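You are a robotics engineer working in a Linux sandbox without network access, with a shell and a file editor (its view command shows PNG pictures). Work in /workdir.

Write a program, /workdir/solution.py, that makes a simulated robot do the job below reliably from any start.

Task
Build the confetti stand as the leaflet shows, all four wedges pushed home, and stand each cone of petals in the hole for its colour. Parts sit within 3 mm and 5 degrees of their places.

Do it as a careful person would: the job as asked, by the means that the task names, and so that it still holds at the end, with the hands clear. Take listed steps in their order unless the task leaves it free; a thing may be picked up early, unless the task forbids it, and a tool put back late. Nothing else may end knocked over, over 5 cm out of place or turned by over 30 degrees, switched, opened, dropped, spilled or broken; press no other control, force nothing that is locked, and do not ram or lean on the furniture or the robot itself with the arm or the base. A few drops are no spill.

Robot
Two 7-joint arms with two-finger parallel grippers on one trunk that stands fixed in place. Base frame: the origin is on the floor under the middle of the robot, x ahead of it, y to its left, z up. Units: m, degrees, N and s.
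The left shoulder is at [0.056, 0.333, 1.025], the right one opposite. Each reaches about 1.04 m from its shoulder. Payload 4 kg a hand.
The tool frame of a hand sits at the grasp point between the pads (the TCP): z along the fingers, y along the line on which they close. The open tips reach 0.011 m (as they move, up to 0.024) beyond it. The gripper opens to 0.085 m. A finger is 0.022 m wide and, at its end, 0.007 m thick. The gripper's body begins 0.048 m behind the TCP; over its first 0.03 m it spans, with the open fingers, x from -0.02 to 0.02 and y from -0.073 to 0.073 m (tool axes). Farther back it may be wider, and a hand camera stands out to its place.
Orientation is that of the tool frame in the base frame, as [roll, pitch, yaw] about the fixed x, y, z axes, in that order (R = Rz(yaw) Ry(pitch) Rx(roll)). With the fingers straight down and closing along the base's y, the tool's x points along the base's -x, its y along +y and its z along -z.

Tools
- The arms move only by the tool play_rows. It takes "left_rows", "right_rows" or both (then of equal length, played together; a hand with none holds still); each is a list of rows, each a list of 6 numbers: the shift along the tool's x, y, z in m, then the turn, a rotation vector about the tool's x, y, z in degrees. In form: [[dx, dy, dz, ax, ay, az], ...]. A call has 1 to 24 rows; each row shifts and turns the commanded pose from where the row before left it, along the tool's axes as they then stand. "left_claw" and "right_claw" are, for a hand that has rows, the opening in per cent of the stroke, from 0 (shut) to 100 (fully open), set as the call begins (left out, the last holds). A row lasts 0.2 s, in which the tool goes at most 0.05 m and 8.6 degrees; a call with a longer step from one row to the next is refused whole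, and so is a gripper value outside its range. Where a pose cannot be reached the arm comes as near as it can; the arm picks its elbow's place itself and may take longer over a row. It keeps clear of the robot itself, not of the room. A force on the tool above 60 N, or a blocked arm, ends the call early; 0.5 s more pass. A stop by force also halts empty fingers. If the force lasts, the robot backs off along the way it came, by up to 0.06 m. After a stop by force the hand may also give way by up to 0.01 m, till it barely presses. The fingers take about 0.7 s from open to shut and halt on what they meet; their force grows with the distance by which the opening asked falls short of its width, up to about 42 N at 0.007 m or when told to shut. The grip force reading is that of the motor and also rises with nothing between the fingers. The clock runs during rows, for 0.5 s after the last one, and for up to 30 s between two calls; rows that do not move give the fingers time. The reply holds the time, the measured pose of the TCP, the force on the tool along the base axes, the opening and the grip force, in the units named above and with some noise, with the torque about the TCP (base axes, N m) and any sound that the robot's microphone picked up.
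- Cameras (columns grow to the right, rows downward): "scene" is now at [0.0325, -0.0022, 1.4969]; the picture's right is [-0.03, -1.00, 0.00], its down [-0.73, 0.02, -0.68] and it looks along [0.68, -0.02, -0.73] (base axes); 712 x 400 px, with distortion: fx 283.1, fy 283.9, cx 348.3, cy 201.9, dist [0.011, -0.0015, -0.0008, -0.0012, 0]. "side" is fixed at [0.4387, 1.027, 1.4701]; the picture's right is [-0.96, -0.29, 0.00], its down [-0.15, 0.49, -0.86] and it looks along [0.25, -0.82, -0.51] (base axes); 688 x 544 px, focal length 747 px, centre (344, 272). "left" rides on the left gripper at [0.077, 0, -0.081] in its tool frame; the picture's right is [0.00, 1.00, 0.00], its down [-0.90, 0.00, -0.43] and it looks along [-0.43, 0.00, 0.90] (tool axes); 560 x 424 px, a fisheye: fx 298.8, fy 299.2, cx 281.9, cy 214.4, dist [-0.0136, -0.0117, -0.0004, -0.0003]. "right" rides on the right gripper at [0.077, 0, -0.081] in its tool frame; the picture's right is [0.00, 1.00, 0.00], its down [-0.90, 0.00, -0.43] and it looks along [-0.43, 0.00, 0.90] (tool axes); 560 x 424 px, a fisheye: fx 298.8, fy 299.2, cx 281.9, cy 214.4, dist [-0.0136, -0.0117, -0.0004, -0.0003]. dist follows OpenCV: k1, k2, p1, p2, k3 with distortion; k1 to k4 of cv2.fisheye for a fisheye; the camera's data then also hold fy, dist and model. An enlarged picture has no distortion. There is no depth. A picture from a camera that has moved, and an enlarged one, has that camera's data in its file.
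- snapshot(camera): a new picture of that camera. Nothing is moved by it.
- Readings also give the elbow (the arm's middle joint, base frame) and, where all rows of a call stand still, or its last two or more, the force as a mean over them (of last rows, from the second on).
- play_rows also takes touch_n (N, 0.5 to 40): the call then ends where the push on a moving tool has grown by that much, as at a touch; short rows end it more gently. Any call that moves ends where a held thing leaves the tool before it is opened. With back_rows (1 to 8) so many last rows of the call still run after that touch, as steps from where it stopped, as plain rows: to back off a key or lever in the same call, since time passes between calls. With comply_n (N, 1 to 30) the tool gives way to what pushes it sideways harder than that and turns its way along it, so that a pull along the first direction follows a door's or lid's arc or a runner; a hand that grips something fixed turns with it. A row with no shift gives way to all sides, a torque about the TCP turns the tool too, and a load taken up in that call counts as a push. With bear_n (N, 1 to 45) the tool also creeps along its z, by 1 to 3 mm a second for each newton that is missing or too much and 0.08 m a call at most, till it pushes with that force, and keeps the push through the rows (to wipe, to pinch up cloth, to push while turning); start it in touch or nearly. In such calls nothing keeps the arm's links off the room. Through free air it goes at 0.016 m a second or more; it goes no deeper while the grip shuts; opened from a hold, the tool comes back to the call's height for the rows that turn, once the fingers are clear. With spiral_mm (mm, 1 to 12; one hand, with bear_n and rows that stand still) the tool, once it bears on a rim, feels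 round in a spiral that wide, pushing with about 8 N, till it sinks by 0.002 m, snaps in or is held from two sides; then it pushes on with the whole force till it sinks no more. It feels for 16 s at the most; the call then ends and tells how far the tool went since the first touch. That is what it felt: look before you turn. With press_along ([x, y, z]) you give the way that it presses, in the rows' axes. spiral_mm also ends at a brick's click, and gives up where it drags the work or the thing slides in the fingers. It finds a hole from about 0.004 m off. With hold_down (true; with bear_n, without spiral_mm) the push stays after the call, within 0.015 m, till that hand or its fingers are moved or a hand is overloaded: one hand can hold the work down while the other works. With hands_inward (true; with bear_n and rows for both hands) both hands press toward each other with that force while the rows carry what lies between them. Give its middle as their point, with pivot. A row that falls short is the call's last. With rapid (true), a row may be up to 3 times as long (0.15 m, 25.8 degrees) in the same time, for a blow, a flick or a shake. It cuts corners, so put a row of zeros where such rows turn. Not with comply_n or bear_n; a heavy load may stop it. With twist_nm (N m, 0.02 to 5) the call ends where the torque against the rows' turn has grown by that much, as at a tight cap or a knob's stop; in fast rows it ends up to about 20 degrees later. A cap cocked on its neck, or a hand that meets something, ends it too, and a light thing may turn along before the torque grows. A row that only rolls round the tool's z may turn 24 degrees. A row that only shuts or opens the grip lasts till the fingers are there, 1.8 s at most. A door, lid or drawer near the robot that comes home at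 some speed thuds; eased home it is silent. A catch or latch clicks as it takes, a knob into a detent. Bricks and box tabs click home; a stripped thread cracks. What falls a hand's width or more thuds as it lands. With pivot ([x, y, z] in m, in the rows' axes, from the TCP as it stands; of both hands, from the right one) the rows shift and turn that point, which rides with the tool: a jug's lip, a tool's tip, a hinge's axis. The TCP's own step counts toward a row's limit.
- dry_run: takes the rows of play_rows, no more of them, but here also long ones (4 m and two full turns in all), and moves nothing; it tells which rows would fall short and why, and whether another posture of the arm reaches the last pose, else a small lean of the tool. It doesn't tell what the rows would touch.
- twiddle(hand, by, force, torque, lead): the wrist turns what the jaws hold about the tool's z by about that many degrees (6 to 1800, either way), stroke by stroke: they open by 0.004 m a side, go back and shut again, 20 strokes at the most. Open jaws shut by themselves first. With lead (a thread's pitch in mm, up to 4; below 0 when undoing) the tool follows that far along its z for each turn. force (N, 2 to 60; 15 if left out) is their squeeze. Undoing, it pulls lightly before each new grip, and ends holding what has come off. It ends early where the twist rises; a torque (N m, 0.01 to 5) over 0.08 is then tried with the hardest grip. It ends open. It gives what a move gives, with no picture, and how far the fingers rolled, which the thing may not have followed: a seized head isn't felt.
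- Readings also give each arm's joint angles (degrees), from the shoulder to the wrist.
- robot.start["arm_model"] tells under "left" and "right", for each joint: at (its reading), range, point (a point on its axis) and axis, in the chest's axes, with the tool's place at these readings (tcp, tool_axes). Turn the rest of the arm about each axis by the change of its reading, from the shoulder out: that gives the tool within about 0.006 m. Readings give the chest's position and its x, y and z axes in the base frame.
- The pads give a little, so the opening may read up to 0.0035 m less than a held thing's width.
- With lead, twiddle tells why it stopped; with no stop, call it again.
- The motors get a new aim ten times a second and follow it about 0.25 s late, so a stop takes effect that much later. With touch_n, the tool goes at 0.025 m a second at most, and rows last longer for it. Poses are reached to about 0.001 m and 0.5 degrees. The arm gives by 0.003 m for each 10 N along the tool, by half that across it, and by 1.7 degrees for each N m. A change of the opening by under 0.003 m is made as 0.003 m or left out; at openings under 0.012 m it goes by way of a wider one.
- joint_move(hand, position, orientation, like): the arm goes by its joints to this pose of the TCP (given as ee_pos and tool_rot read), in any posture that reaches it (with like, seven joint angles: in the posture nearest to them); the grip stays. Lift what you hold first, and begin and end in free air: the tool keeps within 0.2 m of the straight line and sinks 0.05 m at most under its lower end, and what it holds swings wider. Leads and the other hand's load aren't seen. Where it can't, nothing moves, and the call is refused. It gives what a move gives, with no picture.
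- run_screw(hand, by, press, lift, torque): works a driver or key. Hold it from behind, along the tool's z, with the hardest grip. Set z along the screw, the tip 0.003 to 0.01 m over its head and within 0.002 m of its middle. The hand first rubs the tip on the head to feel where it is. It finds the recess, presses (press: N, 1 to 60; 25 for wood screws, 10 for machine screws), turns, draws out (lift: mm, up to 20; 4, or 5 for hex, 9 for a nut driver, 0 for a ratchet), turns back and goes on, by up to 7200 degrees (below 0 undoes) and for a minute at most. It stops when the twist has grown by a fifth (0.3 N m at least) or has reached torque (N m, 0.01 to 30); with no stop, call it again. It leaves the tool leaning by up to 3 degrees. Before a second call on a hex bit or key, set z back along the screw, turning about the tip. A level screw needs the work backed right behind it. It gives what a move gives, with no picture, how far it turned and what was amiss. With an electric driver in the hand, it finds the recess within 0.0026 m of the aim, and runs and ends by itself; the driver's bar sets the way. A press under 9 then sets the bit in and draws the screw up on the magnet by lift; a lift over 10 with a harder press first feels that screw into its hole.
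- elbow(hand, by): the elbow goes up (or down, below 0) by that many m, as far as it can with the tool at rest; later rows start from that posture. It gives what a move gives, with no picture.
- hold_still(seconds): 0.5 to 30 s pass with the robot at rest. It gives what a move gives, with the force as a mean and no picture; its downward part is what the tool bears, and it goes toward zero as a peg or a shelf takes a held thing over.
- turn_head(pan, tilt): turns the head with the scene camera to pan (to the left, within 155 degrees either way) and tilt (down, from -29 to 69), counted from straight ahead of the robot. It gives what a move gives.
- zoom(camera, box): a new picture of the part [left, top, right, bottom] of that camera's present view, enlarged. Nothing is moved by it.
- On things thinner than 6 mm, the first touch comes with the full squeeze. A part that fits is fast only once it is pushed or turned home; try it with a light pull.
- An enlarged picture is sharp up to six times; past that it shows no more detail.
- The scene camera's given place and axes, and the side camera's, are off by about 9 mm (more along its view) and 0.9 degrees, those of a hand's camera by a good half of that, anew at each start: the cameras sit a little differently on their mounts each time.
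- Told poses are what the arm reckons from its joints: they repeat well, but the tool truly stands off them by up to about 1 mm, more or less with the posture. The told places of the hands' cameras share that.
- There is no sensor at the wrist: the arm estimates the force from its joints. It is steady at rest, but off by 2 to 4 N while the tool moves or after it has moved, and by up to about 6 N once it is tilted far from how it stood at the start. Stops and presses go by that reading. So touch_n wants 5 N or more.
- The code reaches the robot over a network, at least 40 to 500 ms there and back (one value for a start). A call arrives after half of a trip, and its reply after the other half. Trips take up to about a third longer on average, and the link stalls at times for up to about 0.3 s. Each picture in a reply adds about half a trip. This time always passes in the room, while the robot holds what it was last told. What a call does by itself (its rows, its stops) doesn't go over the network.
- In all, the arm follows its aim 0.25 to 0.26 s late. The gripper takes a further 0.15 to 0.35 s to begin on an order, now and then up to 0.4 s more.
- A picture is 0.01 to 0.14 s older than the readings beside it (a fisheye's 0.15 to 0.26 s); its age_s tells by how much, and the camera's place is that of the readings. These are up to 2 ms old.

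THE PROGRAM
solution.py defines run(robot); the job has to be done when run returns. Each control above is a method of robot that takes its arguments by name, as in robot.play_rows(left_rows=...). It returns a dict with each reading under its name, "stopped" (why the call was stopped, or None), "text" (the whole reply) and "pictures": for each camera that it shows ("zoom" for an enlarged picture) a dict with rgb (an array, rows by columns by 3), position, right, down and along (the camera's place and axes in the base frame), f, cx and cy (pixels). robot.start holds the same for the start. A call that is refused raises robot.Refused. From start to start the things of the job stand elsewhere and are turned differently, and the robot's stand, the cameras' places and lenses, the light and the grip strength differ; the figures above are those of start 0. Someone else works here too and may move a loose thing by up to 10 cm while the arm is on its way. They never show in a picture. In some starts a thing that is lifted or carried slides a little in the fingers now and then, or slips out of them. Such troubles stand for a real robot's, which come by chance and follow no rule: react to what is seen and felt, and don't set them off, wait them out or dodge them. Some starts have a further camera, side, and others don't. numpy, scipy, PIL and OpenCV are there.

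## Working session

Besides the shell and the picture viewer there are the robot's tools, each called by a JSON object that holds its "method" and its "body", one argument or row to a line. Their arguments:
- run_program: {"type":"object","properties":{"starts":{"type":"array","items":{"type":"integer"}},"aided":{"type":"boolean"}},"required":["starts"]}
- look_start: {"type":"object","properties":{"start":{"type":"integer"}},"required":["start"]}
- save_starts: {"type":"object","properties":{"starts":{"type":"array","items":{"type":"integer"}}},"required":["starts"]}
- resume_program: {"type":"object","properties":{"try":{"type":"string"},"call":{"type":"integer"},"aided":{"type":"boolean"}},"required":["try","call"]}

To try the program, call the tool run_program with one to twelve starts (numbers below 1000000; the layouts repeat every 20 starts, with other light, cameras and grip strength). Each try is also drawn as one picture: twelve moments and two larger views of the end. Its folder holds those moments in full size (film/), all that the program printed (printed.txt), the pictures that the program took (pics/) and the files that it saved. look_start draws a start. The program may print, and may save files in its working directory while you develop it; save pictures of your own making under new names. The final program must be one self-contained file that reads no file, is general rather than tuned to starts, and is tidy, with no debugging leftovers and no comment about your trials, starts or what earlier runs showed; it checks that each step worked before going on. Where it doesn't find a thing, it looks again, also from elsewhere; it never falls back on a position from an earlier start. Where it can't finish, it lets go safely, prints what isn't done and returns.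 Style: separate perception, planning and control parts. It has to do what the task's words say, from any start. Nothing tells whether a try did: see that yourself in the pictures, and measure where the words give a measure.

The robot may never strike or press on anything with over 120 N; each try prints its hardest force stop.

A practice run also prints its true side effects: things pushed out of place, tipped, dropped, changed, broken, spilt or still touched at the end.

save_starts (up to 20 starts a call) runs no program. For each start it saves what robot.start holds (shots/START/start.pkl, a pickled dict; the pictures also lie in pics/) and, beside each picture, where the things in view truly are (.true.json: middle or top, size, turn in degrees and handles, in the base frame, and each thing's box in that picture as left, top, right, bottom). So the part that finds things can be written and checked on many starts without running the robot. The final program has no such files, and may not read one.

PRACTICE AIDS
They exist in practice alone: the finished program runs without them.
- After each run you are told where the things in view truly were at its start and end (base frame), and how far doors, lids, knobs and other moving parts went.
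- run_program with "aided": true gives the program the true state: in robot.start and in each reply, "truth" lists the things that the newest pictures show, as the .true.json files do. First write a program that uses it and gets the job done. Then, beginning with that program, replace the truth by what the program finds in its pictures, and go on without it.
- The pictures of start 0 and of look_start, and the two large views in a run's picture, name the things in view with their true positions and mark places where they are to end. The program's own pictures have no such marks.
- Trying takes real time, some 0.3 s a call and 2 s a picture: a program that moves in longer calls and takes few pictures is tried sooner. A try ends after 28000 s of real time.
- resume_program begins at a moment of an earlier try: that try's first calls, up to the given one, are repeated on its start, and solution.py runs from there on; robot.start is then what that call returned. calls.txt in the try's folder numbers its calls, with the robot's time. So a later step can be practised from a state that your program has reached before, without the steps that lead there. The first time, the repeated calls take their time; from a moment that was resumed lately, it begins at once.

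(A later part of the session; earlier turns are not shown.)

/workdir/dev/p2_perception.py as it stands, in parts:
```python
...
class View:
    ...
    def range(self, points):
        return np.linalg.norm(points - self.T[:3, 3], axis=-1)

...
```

```bash
cd /workdir/dev && cat p3_planning.py p4_control.py
```

```text
# ======================================================================================
# Planning
# ======================================================================================

REST = np.radians([0, 40, 0, 70, 0, 40, 0])          # the posture that all others keep close to
HOME = {name: pose(pointing(0, 20), (0.42, y, 1.08)) for name, y in (("left", 0.45), ("right", -0.45))}
HAND_CAMERA = pose(np.array([[0, 1, 0], [-0.9027, 0, -0.4303], [-0.4303, 0, 0.9027]]).T, (0.0767, 0, -0.0812))
TABLE_TOP = Thing("table", Shape([box((-400, 400), (-700, 700), (-40, 0))], spacing=500), shift(0.87, 0, TABLE))


class Chain:
    """The joints of one arm."""

    def __init__(self, start, name):
        model = start["arm_model"][name]
        chest = pose(np.array(start["chest axes"]).T, start["chest position"])
        self.zero, self.limits = np.radians(model["at"]), np.radians(model["range"])
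        self.points, self.axes = apply(chest, model["point"]), unit(np.array(model["axis"]) @ chest[:3, :3].T)
        self.tool = chest @ pose(Rotation.from_matrix(np.array(model["tool_axes"]).T).as_matrix(), model["tcp"])

    def forward(self, q):
        """The tool's pose, and a point on each joint's axis with that axis."""
        T, points, axes = np.eye(4), [], []
        for point, axis, angle in zip(self.points, self.axes, q - self.zero):
            points.append(apply(T, point))
            axes.append(T[:3, :3] @ axis)
            turn = rot(axis * angle)
            T = T @ pose(turn, point - turn @ point)
        return T @ self.tool, np.array(points), np.array(axes)

    def solve(self, goal, q, rounds=6, relaxing=0):
        """The joint angles for a pose, by least motion from q and drawn to REST at first; None if out of reach."""
        for i in range(rounds):
            T, points, axes = self.forward(q)
            miss = np.r_[goal[:3, 3] - T[:3, 3], 0.3 * rotvec(goal[:3, :3] @ T[:3, :3].T)]
            if i >= relaxing and np.linalg.norm(miss) < 0.5 * MM:
                inside = np.all(q > self.limits[:, 0] + 0.05) and np.all(q < self.limits[:, 1] - 0.05)
                return q if inside and q[3] > np.radians(14) else None
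            slopes = np.vstack([np.cross(axes, T[:3, 3] - points).T, 0.3 * axes.T])
            solver = slopes.T @ np.linalg.inv(slopes @ slopes.T + 1e-4 * np.eye(6))
            step = solver @ miss + (i < relaxing) * (np.eye(7) - solver @ slopes) @ (REST - q) * 0.3
            q = np.clip(q + step * min(1, 0.4 / np.abs(step).max()), *self.limits.T)
        return None

    def posture(self, goal):
        return self.solve(goal, REST, 30, 15)

    def follow(self, q, poses):
        """The postures along a path that starts from q; None if the arm can't follow it."""
        postures = []
        for T in poses:
            last, q = q, self.solve(T, q)
            if q is None or np.abs(q - last).max() > 0.6:
                return None
            postures.append(q)
        return postures

    def spheres(self, q):
        """The arm from the shoulder to the gripper's body as spheres."""
        T, points, _ = self.forward(q)
        knots = [points[1], points[3], points[5], apply(T, (0, 0, -0.11))]
        middles = np.vstack([np.linspace(a, b, n) for a, b, n in zip(knots, knots[1:], (11, 9, 6))])
        return np.c_[middles, np.repeat([0.056, 0.05, 0.046], (11, 9, 6))]


def placed(T, spheres):
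    return np.c_[apply(T, spheres[:, :3]), spheres[:, 3]]


def distances(spheres, thing):
    """How far each sphere is from the blocks of a thing."""
    shape = thing.shape
    local = apply(inverse(thing.T), spheres[:, :3])
    found = np.linalg.norm(local - shape.middle, axis=1) - shape.radius - spheres[:, 3]
    near = found < 0.05
    beyond = np.abs(local[near, None] - shape.block_middles) - shape.block_halves
    sideways = beyond[..., :2] + shape.block_rounding[:, None]
    sideways = np.linalg.norm(np.maximum(sideways, 0), axis=2) + np.minimum(sideways.max(2), 0) - shape.block_rounding
    both = np.stack([sideways, beyond[..., 2]], 2)
    found[near] = (np.linalg.norm(np.maximum(both, 0), axis=2) + np.minimum(both.max(2), 0)).min(1) - spheres[near, 3]
    return found


def stride(start, end, step=0.045, turn=8.0):
    """The rows of a straight move that starts and ends gently."""
    distance, angle = apart(start, end)
    length = max(distance / step, angle / turn)
    for count in itertools.count(1):
        speeds = np.minimum(1, np.minimum(np.arange(1, count + 1), np.arange(count, 0, -1)) * 0.4)
        if speeds.sum() >= length:
            return [blend(start, end, share) for share in np.cumsum(speeds) / speeds.sum()]


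def looking(target, heading, down, distance, roll=0.0):
    """The tool pose from which its camera sees the target just over the fingers."""
    sight = rot_x(12) @ (0, 0, 1)
    tool = pose(pointing(heading, 90 - down + 25.5 - 12))
    ray = (tool @ HAND_CAMERA)[:3, :3] @ sight
    tool[:3, :3] = rot(ray * np.radians(roll)) @ tool[:3, :3]
    tool[:3, 3] = np.asarray(target) - distance * ray - tool[:3, :3] @ HAND_CAMERA[:3, 3]
    return tool


class Grip:
    """A way to hold a part: the tool's pose and the way out from it in the part's frame, and the openings (mm)."""

    def __init__(self, T, way_out, width, opening, squeeze=0):
        self.T, self.way_out = T, np.array(way_out) * MM
        self.width, self.opening, self.squeeze = width * MM, opening * MM, squeeze * MM

    def at(self, part_pose, out=0.0):
        return part_pose @ shift(*self.way_out * out) @ self.T

    def approach(self, part_pose):
        return [self.at(part_pose, out) for out in (1, 0.7, 0.4, 0.2, 0)]


def tool_at(position, heading, lean, roll=0.0):
    return pose(pointing(heading, lean, roll), np.array(position) * MM)


def side_grip(lean):
    return Grip(tool_at((5, 0, 113), 0, lean), (-35, 0, 45), 9, 32)


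def board_grip(y, z, heading=90):
    """By the faces of the rail or the sign, from above."""
    return Grip(tool_at((0, y, z), heading, 25), (0, 0, 55), 5, 24)


def shelf_grip_across(y, heading=90):
    return Grip(tool_at((0, y, 7), heading, 10), (0, 0, 50), 56, 69)


SHELF_GRIP_FACES = Grip(tool_at((-21, 24, -4.5), 0, 90, -90), (-50, 0, 0), 9, 22)


def sign_grip_edges(pitch):
    return Grip(tool_at((0, 10, 26), 0, 90 - pitch, -90) @ shift(z=-0.010), (-50, 0, 0), 52, 63)


def wedge_grip(heading, lean=35, y=-5.9, width=12, opening=23):
    """By the head's back and front, with one fingertip just over the shank."""
    tip = tool_at((0, y, 8.7 + 4 * np.tan(np.radians(lean))), heading, lean)
    return Grip(tip @ shift(z=-fingertip(width * MM)), (0, 0, 35), width, opening)


def cone_grip(heading, lean):
    """By the rim, closing only as far as the paper bears."""
    return Grip(tool_at((0, 0, 0), heading, lean) @ shift(z=-0.008), (0, 0, 50), 41.5, 53, 40.8)


class Planner:
    """Finds poses and routes that keep an arm and its load clear of the things and of the other arm."""
    MARGIN, ARMS_APART = 0.02, 0.015

    def __init__(self, arms, things):
        self.arms, self.things = arms, things
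        self.random = np.random.default_rng(0)

    def other(self, arm):
        return next(other for other in self.arms if other is not arm)

    def room(self, arm, poses, postures, gap, load=None, ignore=(), alone=False):
        """The clearance at each pose. The load is a shape with its pose in the tool frame."""
        hand = hand_spheres(gap)
        if load is not None:
            skin = apply(load[1], load[0].skin())
            hand = np.vstack([hand, np.c_[skin, np.zeros(len(skin))]])
        spheres = np.vstack([np.vstack([placed(T, hand), arm.chain.spheres(q)]) for T, q in zip(poses, postures)])
        obstacles = [thing for thing in [TABLE_TOP, *self.things] if thing is not arm.held and thing not in ignore]
        room = np.min([distances(spheres, thing) for thing in obstacles], 0)
        if not alone:
            body = self.other(arm).spheres()
            near = np.flatnonzero(np.all((spheres[:, :3] > body[:, :3].min(0) - 0.16)
                                         & (spheres[:, :3] < body[:, :3].max(0) + 0.16), 1))
            between = (cdist(spheres[near, :3], body[:, :3]) - body[:, 3]).min(1) - spheres[near, 3]
            room[near] = np.minimum(room[near], between - self.ARMS_APART)
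        return room.reshape(len(poses), -1).min(1)

    def clearance(self, arm, poses, gap, load=None, ignore=(), alone=True):
        """The least clearance at some poses that follow each other closely; -1 if one is out of reach."""
        first = arm.chain.posture(poses[0])
        postures = None if first is None else arm.chain.follow(first, poses)
        return -1.0 if postures is None else self.room(arm, poses, postures, gap, load, ignore, alone).min()

    def fit(self, arm, grip, part, part_pose, opening=None):
        """The clearance with which the arm gets at the part, were it at that pose."""
        return self.clearance(arm, grip.approach(part_pose), opening or grip.opening, ignore=[part])

    def route(self, arm, goal, step, gap):
        """The rows of a clear way from where the arm is to the goal; None if there is none."""
        load = None if arm.held is None else (arm.held.shape, arm.grip)
        for vias in self._detours(arm, goal):
            knots = [arm.T, *vias, goal]
            poses = [T for a, b in zip(knots, knots[1:]) for T in stride(a, b, step)]
            postures = arm.chain.follow(arm.q, poses)
            if postures is None:
                continue
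            room = self.room(arm, [arm.T, *poses], [arm.q, *postures], gap, load)
            gone = np.cumsum([apart(a, b)[0] for a, b in zip([arm.T, *poses], poses)])
            wanted = np.minimum(room[0] + 0.1 * gone, room[-1] + 0.1 * (gone[-1] - gone)) - 2 * MM
            if np.all(room[1:] >= np.minimum(wanted, self.MARGIN)):
                return poses
        return None

    def _detours(self, arm, goal):
        start = arm.T
        yield []
        for height in max(start[2, 3], goal[2, 3]) + np.array([0.0, 0.04, 0.09, 0.15]):
            for back in (0, 0.06):
                ends = [T @ shift(z=-back) for T in (start, goal)]
                over = [shift(z=max(0, height - T[2, 3])) @ T for T in ends]
                knots = [start, ends[0], *over, ends[1], goal]
                yield [b for a, b in zip(knots, knots[1:-1]) if apart(a, b)[0] > 2 * MM and apart(b, goal)[0] > 2 * MM]
        for attempt in range(60):
            ends = [pose(None, self.random.uniform((-0.08, -0.03, 0), (0, 0.03, 0.14))) @ T for T in (start, goal)]
            middle = blend(blend(start, goal, self.random.uniform(0.3, 0.7)), HOME[arm.name], self.random.uniform())
            yield [ends[0], middle, ends[1]] if attempt % 2 else ends

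    def viewpoint(self, arm, target, choices, eyes=()):
        """The first of the choices (heading, angle down, distance) from which the arm has a free sight of the target
        and leaves that of the other eyes free."""
        for choice in choices:
            T = looking(target, *choice)
            q = arm.chain.posture(T)
            if q is None or self.room(arm, [T], [q], arm.gap)[0] < self.MARGIN:
                continue
            body = np.vstack([placed(T, hand_spheres(arm.gap)), arm.chain.spheres(q)])
            sights = [((T @ HAND_CAMERA)[:3, 3], self.other(arm).spheres()), *((eye, body) for eye in eyes)]
            if all(sight_lengths(eye, unit(target - eye)[None], spheres + (0, 0, 0, 0.008))[0]
                   > np.linalg.norm(target - eye) for eye, spheres in sights):
                return T
        return None


# ======================================================================================
# Control
# ======================================================================================

STROKE = 0.085


class Mishap(Exception):
    """A step did not go as planned."""


class Arm:
    """One arm's latest readings, and what it holds."""

    def __init__(self, name, start):
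        self.name, self.chain = name, Chain(start, name)
        self.offset = np.eye(4)                      # from the told pose to the one that the pictures show
        self.held, self.grip = None, None
        self.read(start)
        self.aim = self.told

    def read(self, reply):
        reading = {key[len(self.name) + 1:]: value for key, value in reply.items() if key.startswith(self.name)}
        self.told = pose(Rotation.from_euler("xyz", reading["tool_rot"], degrees=True).as_matrix(), reading["ee_pos"])
        self.q, self.gap = np.radians(reading["joint angles"]), reading["finger_gap"]
        self.force = np.array(reading["ft_force"])
        self.set_offset(self.offset)

    def set_offset(self, offset):
        self.offset, self.T = offset, offset @ self.told
        if self.held is not None:
            self.held.T = self.T @ self.grip

    def hold(self, thing):
        self.held, self.grip = thing, None if thing is None else inverse(self.T) @ thing.T

    def spheres(self):
        return np.vstack([placed(self.T, hand_spheres(self.gap)), self.chain.spheres(self.q)])


class Machine:
    """Moves the arms and takes pictures."""

    def __init__(self, robot, things):
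        self.robot = robot
        self.left, self.right = self.arms = [Arm(name, robot.start) for name in ("left", "right")]
        self.planner = Planner(self.arms, things)
        self.lenses = {name: robot.start["pictures"][name] for name in ("scene", "left", "right")}
        self.mounts = {name: np.eye(4) for name in self.lenses}

    def _read(self, reply):
        for arm in self.arms:
            arm.read(reply)
        return reply["stopped"]

    def play(self, arm, poses, rest=0, opening=None, **options):
        """Plays one row for each pose, then some that stand still. Returns why it was stopped, or None."""
        aims = [arm.aim] + [inverse(arm.offset) @ T for T in poses]
        aims += aims[-1:] * rest
        steps = [inverse(a) @ b for a, b in zip(aims, aims[1:])]
        rows = [[*step[:3, 3].tolist(), *np.degrees(rotvec(step[:3, :3])).tolist()] for step in steps]
        if opening is not None:
            options[arm.name + "_claw"] = float(np.clip(100 * opening / STROKE, 0, 100))
        stopped = None
        for part in np.array_split(rows, -(-len(rows) // 24)):
            stopped = stopped or self._read(self.robot.play_rows(**{arm.name + "_rows": part.tolist()}, **options))
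        distance, angle = apart(aims[-1], arm.told)
        arm.aim = arm.told if stopped or distance > 0.9 * MM or angle > 0.45 else aims[-1]
        return stopped

    def line(self, arm, goal, step=0.02, **options):
        """A straight move that may be stopped."""
        return self.play(arm, stride(arm.offset @ arm.aim, goal, step, min(7.0, 300 * step)), **options)

    def go(self, arm, goal, step=0.02, **options):
        """A straight move that has to arrive."""
        self._arrive(arm, goal, self.line(arm, goal, step, **options))

    def _arrive(self, arm, goal, stopped):
        def short(distance, angle):
            return apart(arm.T, goal)[0] > distance or apart(arm.T, goal)[1] > angle

        if not stopped and short(3 * MM, 1.5) and not short(0.04, 20):
            stopped = self.line(arm, goal, 0.01, rest=2)
        if stopped or short(5 * MM, 2.5):
            raise Mishap(f"the {arm.name} arm did not get there: {stopped or 'it fell short'}")

    def travel(self, arm, goal, rest=0, opening=None):
        """Goes to the goal through free air, with the other arm sent home if it is in the way."""
        step = 0.044 if arm.held is None else 0.032
        poses = self.planner.route(arm, goal, step, opening or arm.gap)
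        other = self.planner.other(arm)
        if poses is None and other.held is None and apart(other.T, HOME[other.name])[0] > 0.02:
            way_home = self.planner.route(other, HOME[other.name], 0.044, other.gap)
            if way_home is not None:
                self._arrive(other, HOME[other.name], self.play(other, way_home))
                poses = self.planner.route(arm, goal, step, opening or arm.gap)
        if poses is None:
            raise Mishap(f"no free way for the {arm.name} arm")
        self._arrive(arm, goal, self.play(arm, poses, rest, opening))

    def home(self, arm):
        """Parks the arm, and brings its joints back to their usual posture if they have drifted."""
        goal = HOME[arm.name]
        if apart(arm.T, goal)[0] > 0.01 or apart(arm.T, goal)[1] > 5:
            self.travel(arm, goal)
        usual = arm.chain.posture(goal)
        if np.abs(arm.q - usual).max() > np.radians(25):
            try:
                self._read(self.robot.joint_move(
                    hand=arm.name, position=goal[:3, 3].tolist(), like=np.degrees(usual).tolist(),
                    orientation=Rotation.from_matrix(goal[:3, :3]).as_euler("xyz", degrees=True).tolist()))
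                arm.aim = arm.told
            except self.robot.Refused:
                pass

    def unwind(self, arm):
        """Lifts the hand and rolls its last joint to the middle of its range."""
        self.go(arm, shift(z=max(0, HOME[arm.name][2, 3] - arm.T[2, 3])) @ arm.T, 0.04)
        axis = arm.chain.forward(arm.q)[2][6]
        roll = -np.degrees(arm.q[6]) * np.sign(axis @ arm.T[:3, 2])
        start = arm.offset @ arm.aim
        self.play(arm, [start @ pose(rot_z(angle)) for angle in np.linspace(0, roll, 11)[1:]])

    def fingers(self, arm, opening):
        return self.play(arm, [], rest=1, opening=opening)

    def face(self, pan, tilt):
        self._read(self.robot.turn_head(pan=pan, tilt=tilt))
        self.lenses["scene"] = self.robot.snapshot(camera="scene")["pictures"]["scene"]

    def eye(self, camera):
        """The pose of a camera."""
        if camera == "scene":
            return camera_pose(self.lenses["scene"]) @ self.mounts[camera]
        return getattr(self, camera).told @ HAND_CAMERA @ self.mounts[camera]

    def zoom(self, camera, points, margin=0.01):
        """An enlarged view of the points, or None if the camera doesn't have them in sight."""
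        lens = self.lenses[camera]
        size = np.array(lens["rgb"].shape[1::-1])
        local = apply(inverse(self.eye(camera)), np.reshape(points, (-1, 3)))
        off_axis = np.arctan2(np.linalg.norm(local[:, :2], axis=1), local[:, 2])
        spread = off_axis if lens.get("model") == "fisheye" else np.tan(np.minimum(off_axis, 1.3))
        pixels = lens["f"] * spread[:, None] * unit(local[:, :2]) + (lens["cx"], lens["cy"])
        slack = lens["f"] * margin / np.linalg.norm(local, axis=1).mean()
        low, high = np.maximum(pixels.min(0) - slack, 0), np.minimum(pixels.max(0) + slack, size)
        if np.any(high - low < 4):
            return None
        half = np.minimum(np.maximum((high - low) / 2, size / 14), size / 2)
        middle = np.clip((low + high) / 2, half, size - half)
        reply = self.robot.zoom(camera=camera, box=np.r_[np.ceil(middle - half), np.floor(middle + half)].tolist())
        return View(camera, reply["pictures"]["zoom"], self.mounts[camera],
                    np.vstack([arm.spheres() for arm in self.arms]))
```

```bash
cd /workdir/dev && cat p5_bench.py p6_job.py dev_tail.py
```

```text
# ======================================================================================
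# Keeping track of the things
# ======================================================================================

IN_HAND = (4, 0.5, 4, 0.7, 4, 0.7)                   # spreads for Freedom
IN_PLACE = (0.5, 0.4, 0.2, 0.25, 0.1, 0.2)
SEEN = 0.45                                          # the share of its edges by which a thing counts as seen
TABLE_AREA = np.array(list(itertools.product((0.48, 1.0), (-0.6, 0.6), (TABLE, TABLE + 0.12))))


def around(point, half):
    return np.asarray(point) + half * np.vstack([np.eye(3), -np.eye(3)])


class Bench:
    """Where the things are, in groups that stand together, and the looks that keep this up to date."""

    def __init__(self, robot):
        self.things, self.groups = [], []
        self.machine = Machine(robot, self.things)

    def add(self, group):
        self.things += group
        self.groups.append(group)
        return group

    def named(self, name):
        return [thing for thing in self.things if thing.name == name]

    def group_of(self, thing):
        return next(group for group in self.groups if thing in group)

    def regroup(self, thing, carrier=None):
        """From now on the thing stands with the carrier, or alone."""
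        self.group_of(thing).remove(thing)
        self.groups[:] = [group for group in self.groups if group]
        if carrier is None:
            self.groups.append([thing])
        else:
            self.group_of(carrier).append(thing)

    def others(self, things):
        return [thing for thing in self.things if thing not in things]

    def views(self, cameras, *regions):
        views = [self.machine.zoom(camera, region) for camera in cameras for region in regions]
        return [view for view in views if view is not None]

    def find_kit(self):
        """Finds the carriers with their parts and calibrates the cameras on two of them."""
        machine, table = self.machine, self.machine.zoom("scene", TABLE_AREA)
        groups = {}
        for name, (shape, height, heading, parts) in KIT.items():
            level = flat(0, 0, TABLE + height, heading)
            group = [Thing(name, shape, level)] + [Thing(part, form, level @ place) for part, form, place in parts]
            for turn in (45, 180):
                if locate([table], group, TABLE_SPOTS, 0.16, turn, 0.008, spread=(20, 20, 8, 0.8, 0.8, 5)) > SEEN:
                    break
            else:
                raise Mishap(f"the {name} is not to be seen")
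            T = group[0].T
            move_all(group, flat(T[0, 3], T[1, 3], level[2, 3], yaw_of(T)) @ inverse(T))
            groups[name] = group
        self.things.clear()
        self.groups.clear()
        for group in groups.values():
            self.add(group)

        pair = [groups["carrier"], groups["base"]]
        region = np.vstack([thing.corners for group in pair for thing in group])
        views = [machine.zoom("scene", region)]
        for arm, sign in ((machine.right, 1), (machine.left, -1)):
            for heading, down, roll in ((65, 50, 0), (25, 75, 20), (-15, 50, 0)):
                machine.travel(arm, looking(region.mean(0), sign * heading, down, 0.36, sign * roll), rest=3)
                views += self.views([arm.name], region)
            machine.home(arm)
        mounts, share = calibrate(views, pair, self.things)
        if share < 0.6:
            raise Mishap("the cameras' pictures don't agree")
        machine.mounts.update(mounts)
        for group in self.groups:
            if group not in pair:
                self.refind(group, 0.03, 6)

    def refind(self, group, span, turn, cameras=("scene",)):
        """Looks for a group of things near where it was."""
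        region = np.vstack([around(corner, span) for thing in group for corner in thing.corners])
        region[:, 2] = np.clip(region[:, 2], TABLE, max(thing.corners[:, 2].max() for thing in group))
        frames = [thing.T for thing in group]
        tolerance = np.clip(group[0].shape.radius / 15, 0.0025, 0.006)
        if locate(self.views(cameras, region), group, [frames[0][:3, 3]], span, turn, tolerance,
                  self.others(group)) < SEEN:
            for thing, T in zip(group, frames):
                thing.T = T
            raise Mishap(f"the {group[0].name} is not where it was")

    def find_wedges(self, count):
        """Finds the wedges that lie on the table."""
        found = []
        for spot in wedge_spots(self.machine.zoom("scene", TABLE_AREA), self.things)[:count + 4]:
            wedge = Thing("wedge", WEDGE, shift(z=TABLE))
            if len(found) < count and locate(self.views(["scene"], around(spot, 0.03)), [wedge], [spot], 0.012, 180,
                                             0.002, self.things) > 0.6:
                found += self.add([wedge])
        return found

    def measure(self, views, things, hand=None, freedoms=(), reaches=(4, 2.5, 1.5, 0.8)):
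        """Fits the things to the views, and with them where each hand truly is and how it holds its part."""
        arms = [arm for arm in self.machine.arms
                if arm is hand or arm.held in things or any(view.camera == arm.name for view in views)]
        tools, freedoms = [], list(freedoms)
        for arm in arms:
            arm.set_offset(np.eye(4))
            tools.append(Thing("tool", None, arm.T))
            held = [arm.held] if arm.held in things else []
            riders = [view for view in views if view.camera == arm.name] + held
            freedoms += [Freedom([tools[-1], *riders], ARM_ERROR, tools[-1]), Freedom(held, IN_HAND, tools[-1])]
        for group in self.groups:
            if any(thing in things for thing in group) and all(arm.held not in group for arm in arms):
                freedoms.append(Freedom(group, (4, 4, 0.1, 0, 0, 2 if len(group) > 1 else 5), group[0]))
                freedoms += [Freedom([thing], IN_PLACE) for thing in group[1:] if thing in things]
        support = adjust(views, things, freedoms, self.things, reaches)
        for arm, tool in zip(arms, tools):
            if arm.held in things:
                arm.grip = inverse(tool.T) @ arm.held.T
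            arm.set_offset(tool.T @ inverse(arm.told))
        return support


# ======================================================================================
# The job
# ======================================================================================

ENDS = {"left": 1, "right": -1}


def misplacement(thing, seat):
    """How far the thing's furthest corner is from where it belongs, along each axis of the seat."""
    return np.abs(apply(inverse(seat) @ thing.T, thing.shape.corners) - thing.shape.corners).max(0)


class Job:
    """The steps of the leaflet, one after the other."""

    def __init__(self, robot):
        self.bench = Bench(robot)
        self.machine, self.planner = self.bench.machine, self.bench.machine.planner
        self.left, self.right = self.machine.arms
        self.base, self.pattern, self.colours = None, {}, {}
        self.built = {}
        self.steps = [("finding the kit", "survey"),
                      *((f"the {end} side", "side", end) for end in ENDS),
                      ("the front rail", "rail"),
                      *((f"the {tier} shelf", "shelf", tier) for tier in ("upper", "lower")),
                      *((f"the {tier} {end} wedge", "wedge", tier, end)
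                        for end in ("right", "left") for tier in ("upper", "lower")),
                      ("the sign", "sign"),
                      *((f"cone {5 - k} from the left on the {tier} shelf", "cone", tier, y)
                        for tier in ("upper", "lower") for k, y in enumerate(HOLES[::-1]))]

    def run(self):
        while self.steps:
            self.step()
        for arm in self.machine.arms:
            self.machine.home(arm)

    def step(self):
        _, method, *arguments = self.steps[0]
        getattr(self, method)(*arguments)
        self.steps.pop(0)

    # ---- looking round ----

    def survey(self):
        bench, machine = self.bench, self.machine
        bench.add([Thing("unknown", Shape([box((-300, 300), (-600, 600), (0, 220))], spacing=200), shift(0.8, 0, TABLE))])
        for arm in machine.arms:
            machine.unwind(arm)
        for arm in machine.arms:
            machine.home(arm)
        machine.face(0, 43)
        bench.find_kit()
        self.base, leaflet, cones = bench.named("base")[0], bench.named("leaflet")[0], bench.named("cone")
        bench.find_wedges(4)
        view = machine.zoom("scene", leaflet.corners)
        adjust([view], [leaflet], [Freedom([leaflet], (5, 5, 2, 0.3, 0.3, 2))], bench.things)
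        self.pattern = read_leaflet(view, leaflet, bench.others([leaflet]))
        self.colours = read_cones(machine.zoom("scene", np.vstack([cone.corners for cone in cones])), cones)

    def loose(self, name):
        return [thing for thing in self.bench.named(name) if thing not in self.built.values()]

    def between_sides(self, x, z):
        """The level pose midway between the same spot (mm) of both sides."""
        left, right = (apply(self.built[end].T, np.array([x, 0, z]) * MM) for end in ENDS)
        return flat(*(left + right) / 2, np.degrees(np.arctan2(right[0] - left[0], left[1] - right[1])))

    def watch(self, arm, target):
        """Brings the other hand's camera to where it sees the target from the side; returns the cameras to use."""
        other = self.planner.other(arm)
        sign = -ENDS[other.name]
        choices = [(sign * heading, down, distance) for distance in (0.24, 0.32)
                   for heading in (60, 40, 80, 20) for down in (30, 45, 20, 60)]
        T = self.planner.viewpoint(other, target, choices, [self.machine.eye("scene")[:3, 3]])
        if T is None:
            self.machine.home(other)
            return ["scene", arm.name]
        self.machine.travel(other, T, rest=2)
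        return ["scene", arm.name, other.name]

    # ---- taking and giving ----

    def take(self, arm, part, grip, lift):
        bench, machine = self.bench, self.machine
        machine.travel(arm, grip.at(part.T, 1), rest=3, opening=grip.opening)
        group = bench.group_of(part)
        region = np.vstack([part.corners, around(part.middle, 0.025)])
        support = bench.measure(bench.views(["scene", arm.name], region), group, arm)
        if support[part][0] < SEEN:
            raise Mishap(f"the {part.name} is not where it was")
        machine.go(arm, grip.at(part.T, 0.6))
        self.close_on(arm, part, grip)
        bench.regroup(part)
        machine.go(arm, shift(z=lift) @ arm.T, 0.008)

    def close_on(self, arm, part, grip):
        machine = self.machine
        stopped = machine.line(arm, grip.at(part.T), 0.005, rest=1, touch_n=9)
        if apart(arm.T, grip.at(part.T))[0] > 0.003:
            raise Mishap(f"the fingers met something on the way to the {part.name}: {stopped}")
        machine.fingers(arm, grip.squeeze)
        if abs(arm.gap - grip.width) > 0.0035:
            raise Mishap(f"the fingers did not close on the {part.name}")
        part.T = shift(*arm.T[:3, 1] * (arm.T[:3, 1] @ (arm.T - grip.at(part.T))[:3, 3])) @ part.T
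        arm.hold(part)

    def release(self, arm, grip, opening=None):
        part = arm.held
        arm.hold(None)
        self.machine.fingers(arm, opening or grip.opening)
        self.machine.go(arm, shift(*part.T[:3, :3] @ grip.way_out) @ arm.T, 0.012)

    def hand_over(self, giving, taking, height):
        """The right hand passes its part to the left one."""
        bench, machine, part = self.bench, self.machine, self.right.held
        meeting = flat(0.66, 0, height, 0)
        machine.travel(self.right, meeting @ inverse(self.right.grip), rest=2)
        bench.measure(bench.views(["scene", "right"], part.corners), [part], reaches=(8, 5, 3, 1.5))
        machine.go(self.right, meeting @ inverse(self.right.grip))
        machine.travel(self.left, taking.at(part.T, 1), rest=3, opening=taking.opening)
        support = bench.measure(bench.views(["scene", "left", "right"], part.corners), [part])
        if support[part][0] < SEEN:
            raise Mishap(f"the {part.name} is not in the hand as it was")
        machine.go(self.left, taking.at(part.T, 0.6))
        self.close_on(self.left, part, taking)
        self.release(self.right, giving)

    # ---- fitting parts ----

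    def line_up(self, arm, goal, cameras, regions, things, tolerance):
        """Steers the held part to goal() by sight till it is within the tolerance (mm) along each axis."""
        part = arm.held
        for attempt in range(6):
            views = self.bench.views(cameras, *regions())
            support = self.bench.measure(views, [part, *things],
                                         reaches=(2.5, 1.5, 0.8) if attempt else (7, 5, 3, 1.5, 0.8))
            if support[part][0] < SEEN:
                raise Mishap(f"the {part.name} is not in the hand as it was")
            if np.all(misplacement(part, goal()) < np.array(tolerance) * MM):
                return
            self.machine.go(arm, goal() @ inverse(arm.grip), 0.005, rest=2)

    def lower(self, arm, seat, depth, joints, tolerance):
        """Lowers the held part into its seat, which takes it for that depth at the joints (in the part's frame, mm)."""
        machine, part = self.machine, arm.held

        def regions():
            return [around(point, 0.045) for point in apply(shift(z=depth) @ seat(), np.array(joints) * MM)]

        machine.travel(arm, shift(z=depth + 0.015) @ seat() @ inverse(arm.grip), rest=2)
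        cameras = self.watch(arm, regions()[0 if arm is self.left else -1].mean(0))
        stand = self.bench.group_of(self.base)
        self.line_up(arm, lambda: shift(z=depth + 0.004) @ seat(), cameras, regions, stand, tolerance)
        machine.line(arm, shift(z=seat()[2, 3] - part.T[2, 3] - 0.001) @ arm.T, 0.002, touch_n=6)
        if part.T[2, 3] - seat()[2, 3] > 0.003:
            raise Mishap(f"the {part.name} did not go in")
        return cameras

    def settle(self, key, part, seat, cameras):
        """Checks that a part that has been let go sits in its seat, and counts it as built."""
        part.T = seat
        self.bench.regroup(part, self.base)
        self.built[key] = part
        views = self.bench.views(cameras, np.vstack([part.corners, around(part.middle, 0.03)]))
        support = self.bench.measure(views, self.bench.group_of(self.base), freedoms=[Freedom([part], (2, 2, 2, 1, 1, 1))])
        if support[part][0] < SEEN or misplacement(part, seat).max() > 0.0028:
            raise Mishap(f"the {part.name} does not sit in its place")

    def side(self, end):
        part = max(self.loose("side"), key=lambda side: side.middle[1])

        def seat():
            return self.base.T @ shift(y=ENDS[end] * SPAN * MM)

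        grip = side_grip(50)
        self.take(self.right, part, grip, 0.03)
        cameras = self.lower(self.right, seat, TENON_DEPTH * MM, [(0, 0, -5)], (1.5, 1.5, 2.5))
        self.release(self.right, grip)
        self.settle(end, part, seat(), cameras)

    def rail(self):
        part, grip = self.loose("rail")[0], board_grip(-10, 40)

        def seat():
            return self.between_sides(RAIL_NOTCH[0], RAIL_NOTCH[1] - BOARD_NOTCH_DEPTH)

        self.take(self.right, part, grip, 0.03)
        cameras = self.lower(self.right, seat, 0.026, [(0, -SPAN, 0), (0, SPAN, 0)], (1.3, 1.2, 2.5))
        self.release(self.right, grip)
        self.settle("rail", part, seat(), cameras)

    def shelf(self, tier):
        part, grip = min(self.loose("shelf"), key=lambda shelf: shelf.middle[0]), shelf_grip_across(-80)
        x, shoulder = TIERS[tier]

        def seat():
            return shift(z=(SHELF_THICKNESS - TAB_HEIGHT) * MM) @ self.between_sides(x, shoulder + TAB_HEIGHT)

        self.machine.home(self.left)
        self.take(self.right, part, grip, 0.03)
        self.hand_over(grip, SHELF_GRIP_FACES, 0.96)
        self.machine.home(self.right)
        cameras = self.lower(self.left, seat, TAB_HEIGHT * MM, [(0, -SPAN, -9), (0, SPAN, -9)], (1.5, 0.5, 2))
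        self.release(self.left, SHELF_GRIP_FACES)
        self.settle(tier, part, seat(), cameras)

    def sign(self):
        part, grip, edges = self.loose("sign")[0], board_grip(-85, 52), sign_grip_edges(8)

        def seat():
            return self.between_sides(SIGN_NOTCH[0], SIGN_NOTCH[1] - BOARD_NOTCH_DEPTH)

        self.machine.home(self.left)
        self.take(self.right, part, grip, 0.03)
        self.hand_over(grip, edges, 0.94)
        self.machine.home(self.right)
        cameras = self.lower(self.left, seat, 0.0256, [(0, -SPAN, 0), (0, SPAN, 0)], (1.3, 1.2, 2.5))
        self.release(self.left, edges)
        self.settle("sign", part, seat(), cameras)

    def wedge(self, tier, end):
        machine, arm = self.machine, getattr(self, end)
        (x, shoulder), heading = TIERS[tier], 0 if end == "right" else 180
        side, grip = self.built[end], wedge_grip(heading)

        def seat():
            return side.T @ flat(x * MM, ENDS[end] * 4.5 * MM, (shoulder + SHELF_THICKNESS) * MM, heading)

        machine.home(self.planner.other(arm))
        part = self.wedge_for(arm, grip)
        self.take(arm, part, grip, 0.03)
        machine.travel(arm, seat() @ shift(0, -0.026, 0.012) @ inverse(arm.grip), rest=2)
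        cameras = self.watch(arm, seat()[:3, 3])
        self.line_up(arm, lambda: seat() @ shift(0, -0.021, 0.0015), cameras,
                     lambda: [around(apply(seat(), (0, -0.012, 0.005)), 0.035)], [side, self.built[tier]], (0.9, 1.5, 1.2))
        goal = seat() @ shift(0, -0.0145, 0.001) @ inverse(arm.grip)
        machine.line(arm, goal, 0.002, touch_n=6)
        self.release(arm, grip, 0.016)
        pinch = wedge_grip(heading, y=-1.4, width=21, opening=58)
        machine.go(arm, pinch.at(seat(), 1), opening=pinch.opening)
        machine.line(arm, pinch.at(seat()), 0.005, rest=1, touch_n=9)
        for opening in (0.048, 0.040, 0.032, 0.026, 0):
            machine.fingers(arm, opening)
        machine.play(arm, [], rest=3)
        gap = arm.gap
        machine.fingers(arm, 0.032)
        machine.go(arm, pinch.at(seat(), 1), 0.012)
        if gap > 0.022:
            raise Mishap("the wedge did not go home")
        self.settle((tier, end), part, seat(), cameras)

    def wedge_for(self, arm, grip):
        """A loose wedge that the arm can take with that grip; if there is none, the right arm lays one out for it."""
        def handy(arm, grip, part, T):
            heading = np.degrees(np.arctan2(*grip.at(T)[1::-1, 2]))
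            return abs(heading) < 105 and self.planner.fit(arm, grip, part, T) > 0.002

        wedges = self.loose("wedge")
        for part in wedges:
            if handy(arm, grip, part, part.T):
                return part
        carrier = self.bench.named("carrier")[0]
        wanted = np.degrees(np.arctan2(*grip.T[1::-1, 2]))
        for heading, turn, part in itertools.product((wanted, wanted + 180), (0, 45, -45, 90, -90), wedges):
            first, spot = wedge_grip(heading), carrier.T @ flat(0.01, -0.03, 0.006, wanted + turn)
            if handy(self.right, first, part, part.T) and handy(self.right, first, part, spot) \
                    and handy(arm, grip, part, spot):
                self.take(self.right, part, first, 0.03)
                self.machine.travel(self.right, shift(z=0.015) @ spot @ inverse(self.right.grip))
                self.machine.line(self.right, spot @ inverse(self.right.grip), 0.003, touch_n=6)
                self.release(self.right, first)
                part.T = spot
                self.machine.home(self.right)
                return part
        raise Mishap("no wedge is within reach")

    def cone(self, tier, y):
        machine, arm, shelf = self.machine, self.left, self.built[tier]

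        def seat():
            return shelf.T @ shift(0, y * MM, CONE_PROUD * MM)

        machine.home(self.right)
        cones = [cone for cone in self.loose("cone") if self.colours[cone] == self.pattern[tier, y]]
        placings = [(min(self.planner.fit(arm, cone_grip(heading, lean), None, seat(), 0.047), 0.004)
                     - 2e-5 * abs(lean - 40) - 1e-5 * abs(heading + 40), heading, lean)
                    for lean in (30, 40, 50, 60) for heading in (-20, -30, -40, -50, -60)
                    if arm.chain.posture(shift(z=0.11) @ cone_grip(heading, lean).at(seat())) is not None]
        _, heading, lean = max(placings)
        takings = [(min(self.planner.fit(arm, cone_grip(turn - yaw_of(cone.T), lean), cone, cone.T), 0.006)
                    - 2e-5 * abs(turn + 20), turn, k) for k, cone in enumerate(cones) for turn in range(-75, 46, 15)]
        _, turn, k = max(takings)
        part, grip = cones[k], cone_grip(heading, lean)
        part.T = part.T @ pose(rot_z(turn - heading - yaw_of(part.T)))
        self.take(arm, part, grip, 0.10)
        machine.travel(arm, shift(z=0.10) @ seat() @ inverse(arm.grip), rest=2)
        self.bench.measure(self.bench.views(["scene", "left"], np.vstack([part.corners, around(seat()[:3, 3], 0.04)])),
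                           [part, shelf], reaches=(7, 5, 3, 1.5))
        machine.go(arm, shift(z=0.09) @ seat() @ inverse(arm.grip))
        machine.go(arm, shift(z=0.001) @ seat() @ inverse(arm.grip), 0.008)
        self.release(arm, grip, 0.047)
        self.settle((tier, y), part, seat(), ["scene", "left"])


def run(robot):
    Job(robot).run()


# ================= development harness (not part of the final program) =================
import pickle, time, traceback, io, os
np.set_printoptions(suppress=True, precision=2, linewidth=200)
_T0 = time.time()
def _six(T): return np.r_[T[:3, 3] * 1000, np.degrees(rotvec(T[:3, :3]))].round(1)
class _Proxy:
    def __init__(s, robot, n=0):
        s._r, s.n, s.start, s.Refused, s.truth, s.t = robot, n, robot.start, robot.Refused, None, 0
    def __getattr__(s, name):
        f = getattr(s._r, name)
        def call(**k):
            s.n += 1
            r = f(**k)
            if r.get('truth'): s.truth = r['truth']
            s.t = r.get('time', s.t)
            if name in ('play_rows', 'joint_move', 'hold_still') and VERBOSE:
                h = k.get('hand') or ('left' if 'left_rows' in k else 'right')
                extra = [l for l in r['text'].split('\n') if l and not l.startswith(('left_', 'right_', 'chest', 'head', 'time', 'left joints', 'right joints'))]
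                opts = {a: (round(b, 1) if isinstance(b, float) else b) for a, b in k.items() if not a.endswith('rows') and name == 'play_rows'}
                print(f"  #{s.n} t={r['time']:.0f} {name[:5]} {h[0]} n={len(k.get(h + '_rows', []))} {opts or ''} p={(np.array(r[h + '_ee_pos']) * 1000).round(1)} F={np.array(r[h + '_ft_force'])} M={np.array(r[h + '_wrist_torque'])} gap={r[h + '_finger_gap'] * 1000:.1f}/{r[h + '_gripper_force']} q={np.round(r[h + '_joint angles']).astype(int)}", r['stopped'] or '', ' | '.join(extra)[:300])
            return r
        return call
def _draw(v, things, scenery):
    im = v.rgb[:, :, ::-1].copy()
    im = np.clip(255 * (im / max(60., np.percentile(im, 98))) ** 0.7, 0, 255).astype(np.uint8)
    for t in things:
        for u in visible_edges(v, t, [*things, *scenery], 500)[1]:
            cv2.circle(im, tuple(np.round(u * 16).astype(int).tolist()), 7, (0, 255, 0), -1, cv2.LINE_AA, 4)
    return cv2.resize(im, (im.shape[1] * 400 // im.shape[0], 400), interpolation=cv2.INTER_AREA)
_measure = Bench.measure
def _measure_logged(self, views, things, *a, **k):
    n = self.machine.robot.n
    if DUMP: _dump((self, views, things, a, k), f'm{n:04d}.pkl')
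    before = [t.T for t in things]
    s = _measure(self, views, things, *a, **k)
    print(f'  MEASURE #{n}', [v.camera[0] for v in views], *[f'{t.name}:{s[t][0]:.2f}/{s[t][1]}{_six(inverse(b) @ t.T) if apart(b, t.T)[0] > 4e-4 or apart(b, t.T)[1] > .3 else ""}' for t, b in zip(things, before) if s[t][1] and (t.name != 'cone' or len(things) < 4 or s[t][0] < .5 or apart(b, t.T)[0] > 1e-3)],
          *[f'off{x.name[0]}{((x.T - x.told)[:3, 3] * 1000).round(1)}' for x in self.machine.arms])
    if views: cv2.imwrite(f'm{n:04d}.jpg', np.hstack([_draw(v, things, self.things) for v in views]), [cv2.IMWRITE_JPEG_QUALITY, 88])
    return s
Bench.measure = _measure_logged
_misplacement = misplacement
def misplacement(thing, seat):
    m = _misplacement(thing, seat); print('  misplacement', thing.name, m * 1000, _six(inverse(seat) @ thing.T)); return m
def _shapes(): return {k: v for k, v in globals().items() if isinstance(v, Shape)}
class _P(pickle.Pickler):
    def persistent_id(s, o):
        if isinstance(o, _Proxy): return 'robot'
        if isinstance(o, Shape): return next((k for k, v in _shapes().items() if v is o), None)
        if isinstance(o, type) and globals().get(o.__name__) is o and o.__name__ in _OWN: return 'class:' + o.__name__
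_OWN = [k for k, v in list(globals().items()) if isinstance(v, type) and v.__module__ == Thing.__module__]
def _dump(o, f):
    with open(f, 'wb') as h: _P(h).dump(o)
def _load(f, robot=None):
    class U(pickle.Unpickler):
        def persistent_load(s, k): return robot if k == 'robot' else globals()[k.replace('class:', '')]
    return U(open(f, 'rb')).load()
_step = Job.step
def _step_logged(self):
    r = self.machine.robot
    print(f'== {self.steps[0][0]} at call {r.n} t={r.t:.0f} real={time.time() - _T0:.0f}', flush=True)
    _dump(self, f'ck{r.n:04d}.pkl')
    if STOP and self.steps[0][0].startswith(STOP): raise KeyboardInterrupt
    _step(self)
Job.step = _step_logged
def run(robot):
    if RESUME:
        p = _Proxy(robot, int(RESUME[-8:-4])); job = _load('/workdir/runs/' + RESUME, p); job.machine._read(robot.start)
    else:
        p = _Proxy(robot); job = Job(p)
    try: (EXPERIMENT or Job.run)(job)
    except KeyboardInterrupt: pass
    except Exception: traceback.print_exc(file=__import__('sys').stdout)
    print(f'== end t={p.t:.0f} calls={p.n} real={time.time() - _T0:.0f} left: {len(job.steps)}')
```

```bash
cd /workdir && ls; ls runs; ls runs/010_start0 | head -50; tail -40 runs/010_start0/printed.txt | cut -c1-330
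```

```text
dev
pics
runs
shots
solution.py
start0
002_start0
003_start1
004_start0
005_start0
006_start0
007_start0
008_start0
009_start0
009_start1
009_start2
009_start3
010_start0
calls.txt
ck0000.pkl
ck0039.pkl
ck0061.pkl
film
film.png
m0042.jpg
m0042.pkl
m0051.jpg
m0051.pkl
m0055.jpg
m0055.pkl
m0061.jpg
m0061.pkl
m0064.jpg
m0064.pkl
m0073.jpg
m0073.pkl
m0077.jpg
m0077.pkl
pics
printed.txt
solution.py
  misplacement side [1.2  0.53 0.74] [-1.1 -0.4 -0.2 -0.   0.4 -0.1]
  #56 t=129 play_ r n=12 {'touch_n': 6} p=[781.5 116.7 875.4] F=[-1.6 -1.1  3.8] M=[ 0.25  0.11 -0.11] gap=8.8/42.2 q=[ 61  70  53  54 -21  30 -39]  
  #57 t=131 play_ r n=1 {'right_claw': 37.6} p=[781.2 116.8 875.2] F=[-0.2 -0.6  1. ] M=[0.39 0.11 0.02] gap=31.6/0.1 q=[ 61  70  53  54 -21  29 -39]  
  #58 t=133 play_ r n=7  p=[746.8 116.3 917.9] F=[-0.3  1.7  0.5] M=[ 0.11  0.21 -0.2 ] gap=31.6/0.1 q=[ 66  64  54  60 -19  31 -39]  
  MEASURE #61 ['s', 'r', 'l'] base:0.91/731[-0.4 -0.7  0.  -0.  -0.  -0.1] side:0.90/626[-1.9 -0.3  0.5 -0.1  0.1 -0.1] offl[0.2 0.2 0.1] offr[ 0.2 -0.2  0.1]
  misplacement side [1.92 0.42 0.58] [-1.9 -0.3  0.5 -0.1  0.1 -0.1]
== the right side at call 61 t=133 real=165
  #62 t=138 play_ r n=21 {'right_claw': 37.6} p=[ 706.6 -307.9  916.7] F=[-1.1  1.2  0.7] M=[-0.05  0.06 -0.06] gap=31.6/0.1 q=[ 19  34  19 112   6 -14 -18]  
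  MEASURE #64 ['s', 'r'] rack:0.89/615 side:0.89/604 offl[0.2 0.2 0.1] offr[ 0.  -0.6 -0.4]
  #65 t=140 play_ r n=3  p=[ 719.9 -307.8  899.6] F=[-1.2  0.9  0.4] M=[ 0.13 -0.03 -0.13] gap=31.6/0.1 q=[ 18  38  19 110   5 -16 -19]  
  #66 t=142 play_ r n=10 {'touch_n': 9} p=[ 739.8 -310.3  874.4] F=[-0.4  1.1  0.7] M=[0.06 0.23 0.03] gap=31.6/0.0 q=[ 16  42  17 107   6 -17 -19]  
  #67 t=144 play_ r n=1 {'right_claw': 0.0} p=[ 739.9 -310.3  874.8] F=[-0.3  1.1  1. ] M=[0.04 0.12 0.01] gap=8.8/41.7 q=[ 16  42  17 107   6 -17 -19]  
  #68 t=146 play_ r n=6  p=[ 739.8 -310.2  904.4] F=[-1.5  1.9 -1.4] M=[-0.02  0.15 -0.4 ] gap=8.8/41.4 q=[ 16  38  17 106   6 -13 -19]  
  #69 t=150 play_ r n=17  p=[ 782.6 -154.3  905. ] F=[-0.2  2.5 -1.3] M=[ 0.03  0.01 -0.28] gap=8.8/42.0 q=[ 35  46  26  91  -5  -2 -20]  
  #70 t=153 play_ l n=15  p=[707.8 -32.9 831.6] F=[-0.1 -4.4 -2.4] M=[0.12 0.6  0.74] gap=85.2/0.1 q=[  -5   64  -36   87 -100   16  154]  
  MEASURE #73 ['s', 'r', 'l'] side:0.90/527[ 1.1  0.3 -0.9  0.3 -0.1  0.1] base:0.80/451[ 0.3  0.6  0.1  0.   0.  -0. ] offl[-0.   0.  -1.2] offr[ 1.2 -1.1 -1.3]
  misplacement side [1.16 1.31 9.63] [ 1.1 -0.9  9.4  0.1 -0.2 -0. ]
  #74 t=156 play_ r n=6  p=[ 782.  -153.1  895.3] F=[-0.4  0.7 -0.6] M=[ 0.11  0.24 -0.18] gap=8.8/41.7 q=[ 35  47  26  92  -5  -3 -20]  
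  MEASURE #77 ['s', 'r', 'l'] side:0.87/530[-0.9  0.3  1.7  0.  -0.1  0. ] base:0.83/381 offl[-0.8 -0.2  0.2] offr[-0.2 -0.7 -0.1]
  misplacement side [1.14 0.46 1.67] [-0.3  0.4  1.3  0.1 -0.3  0. ]
  #78 t=159 play_ r n=12 {'touch_n': 6} p=[ 782.  -153.3  886.8] F=[-1.5  1.5 -1. ] M=[ 0.    0.12 -0.32] gap=8.8/41.6 q=[ 35  48  26  92  -6  -3 -20] stopped in row 8 (right hand): the force on the tool changed by as much as was asked; the commanded pose now lies on the row's line, as far along as the tool got stopped in row 8 
Traceback (most recent call last):
  File "solution.py", line 1603, in run
    try: (EXPERIMENT or Job.run)(job)
         ~~~~~~~~~~~~~~~~~~~~~~~^^^^^
  File "solution.py", line 1256, in run
    self.step()
    ~~~~~~~~~^^
  File "solution.py", line 1596, in _step_logged
    _step(self)
    ~~~~~^^^^^^
  File "solution.py", line 1262, in step
    getattr(self, method)(*arguments)
    ~~~~~~~~~~~~~~~~~~~~~^^^^^^^^^^^^
  File "solution.py", line 1400, in side
    cameras = self.lower(self.right, seat, TENON_DEPTH * MM, [(0, 0, -5)], (1.5, 1.5, 2.5))
  File "solution.py", line 1379, in lower
    raise Mishap(f"the {part.name} did not go in")
<run_path>.Mishap: the side did not go in
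== end t=159 calls=78 real=204 left: 19
```

View /workdir/start0/pics/000_side.png

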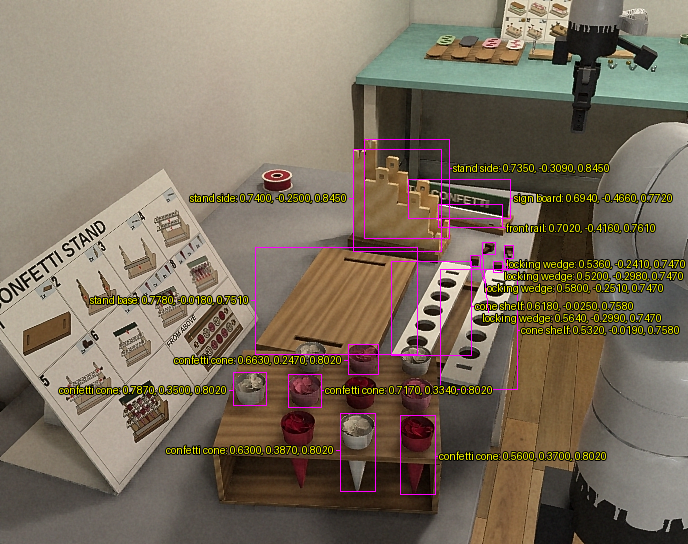

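```bash
cd /workdir && cat > solution.py <<'EOF'
import numpy as np
from scipy.spatial.transform import Rotation as R
def run(robot):
    r = robot.start
    for k in range(16):
        M = R.from_euler('xyz', r['right_tool_rot'], degrees=True).as_matrix()
        d = M.T @ np.array([0, 0, -0.001])
        r = robot.play_rows(right_rows=[[*d, 0, 0, 0], [0]*6, [0]*6, [0]*6])
        print(k, (np.array(r['right_ee_pos'])*1000).round(1), r['right_ft_force'], r['right_wrist_torque'], r['stopped'], r['text'].split('\n')[-1][:100])
        if r['right_ft_force'][2] > 20: break
EOF
```

```text
(no output)
```

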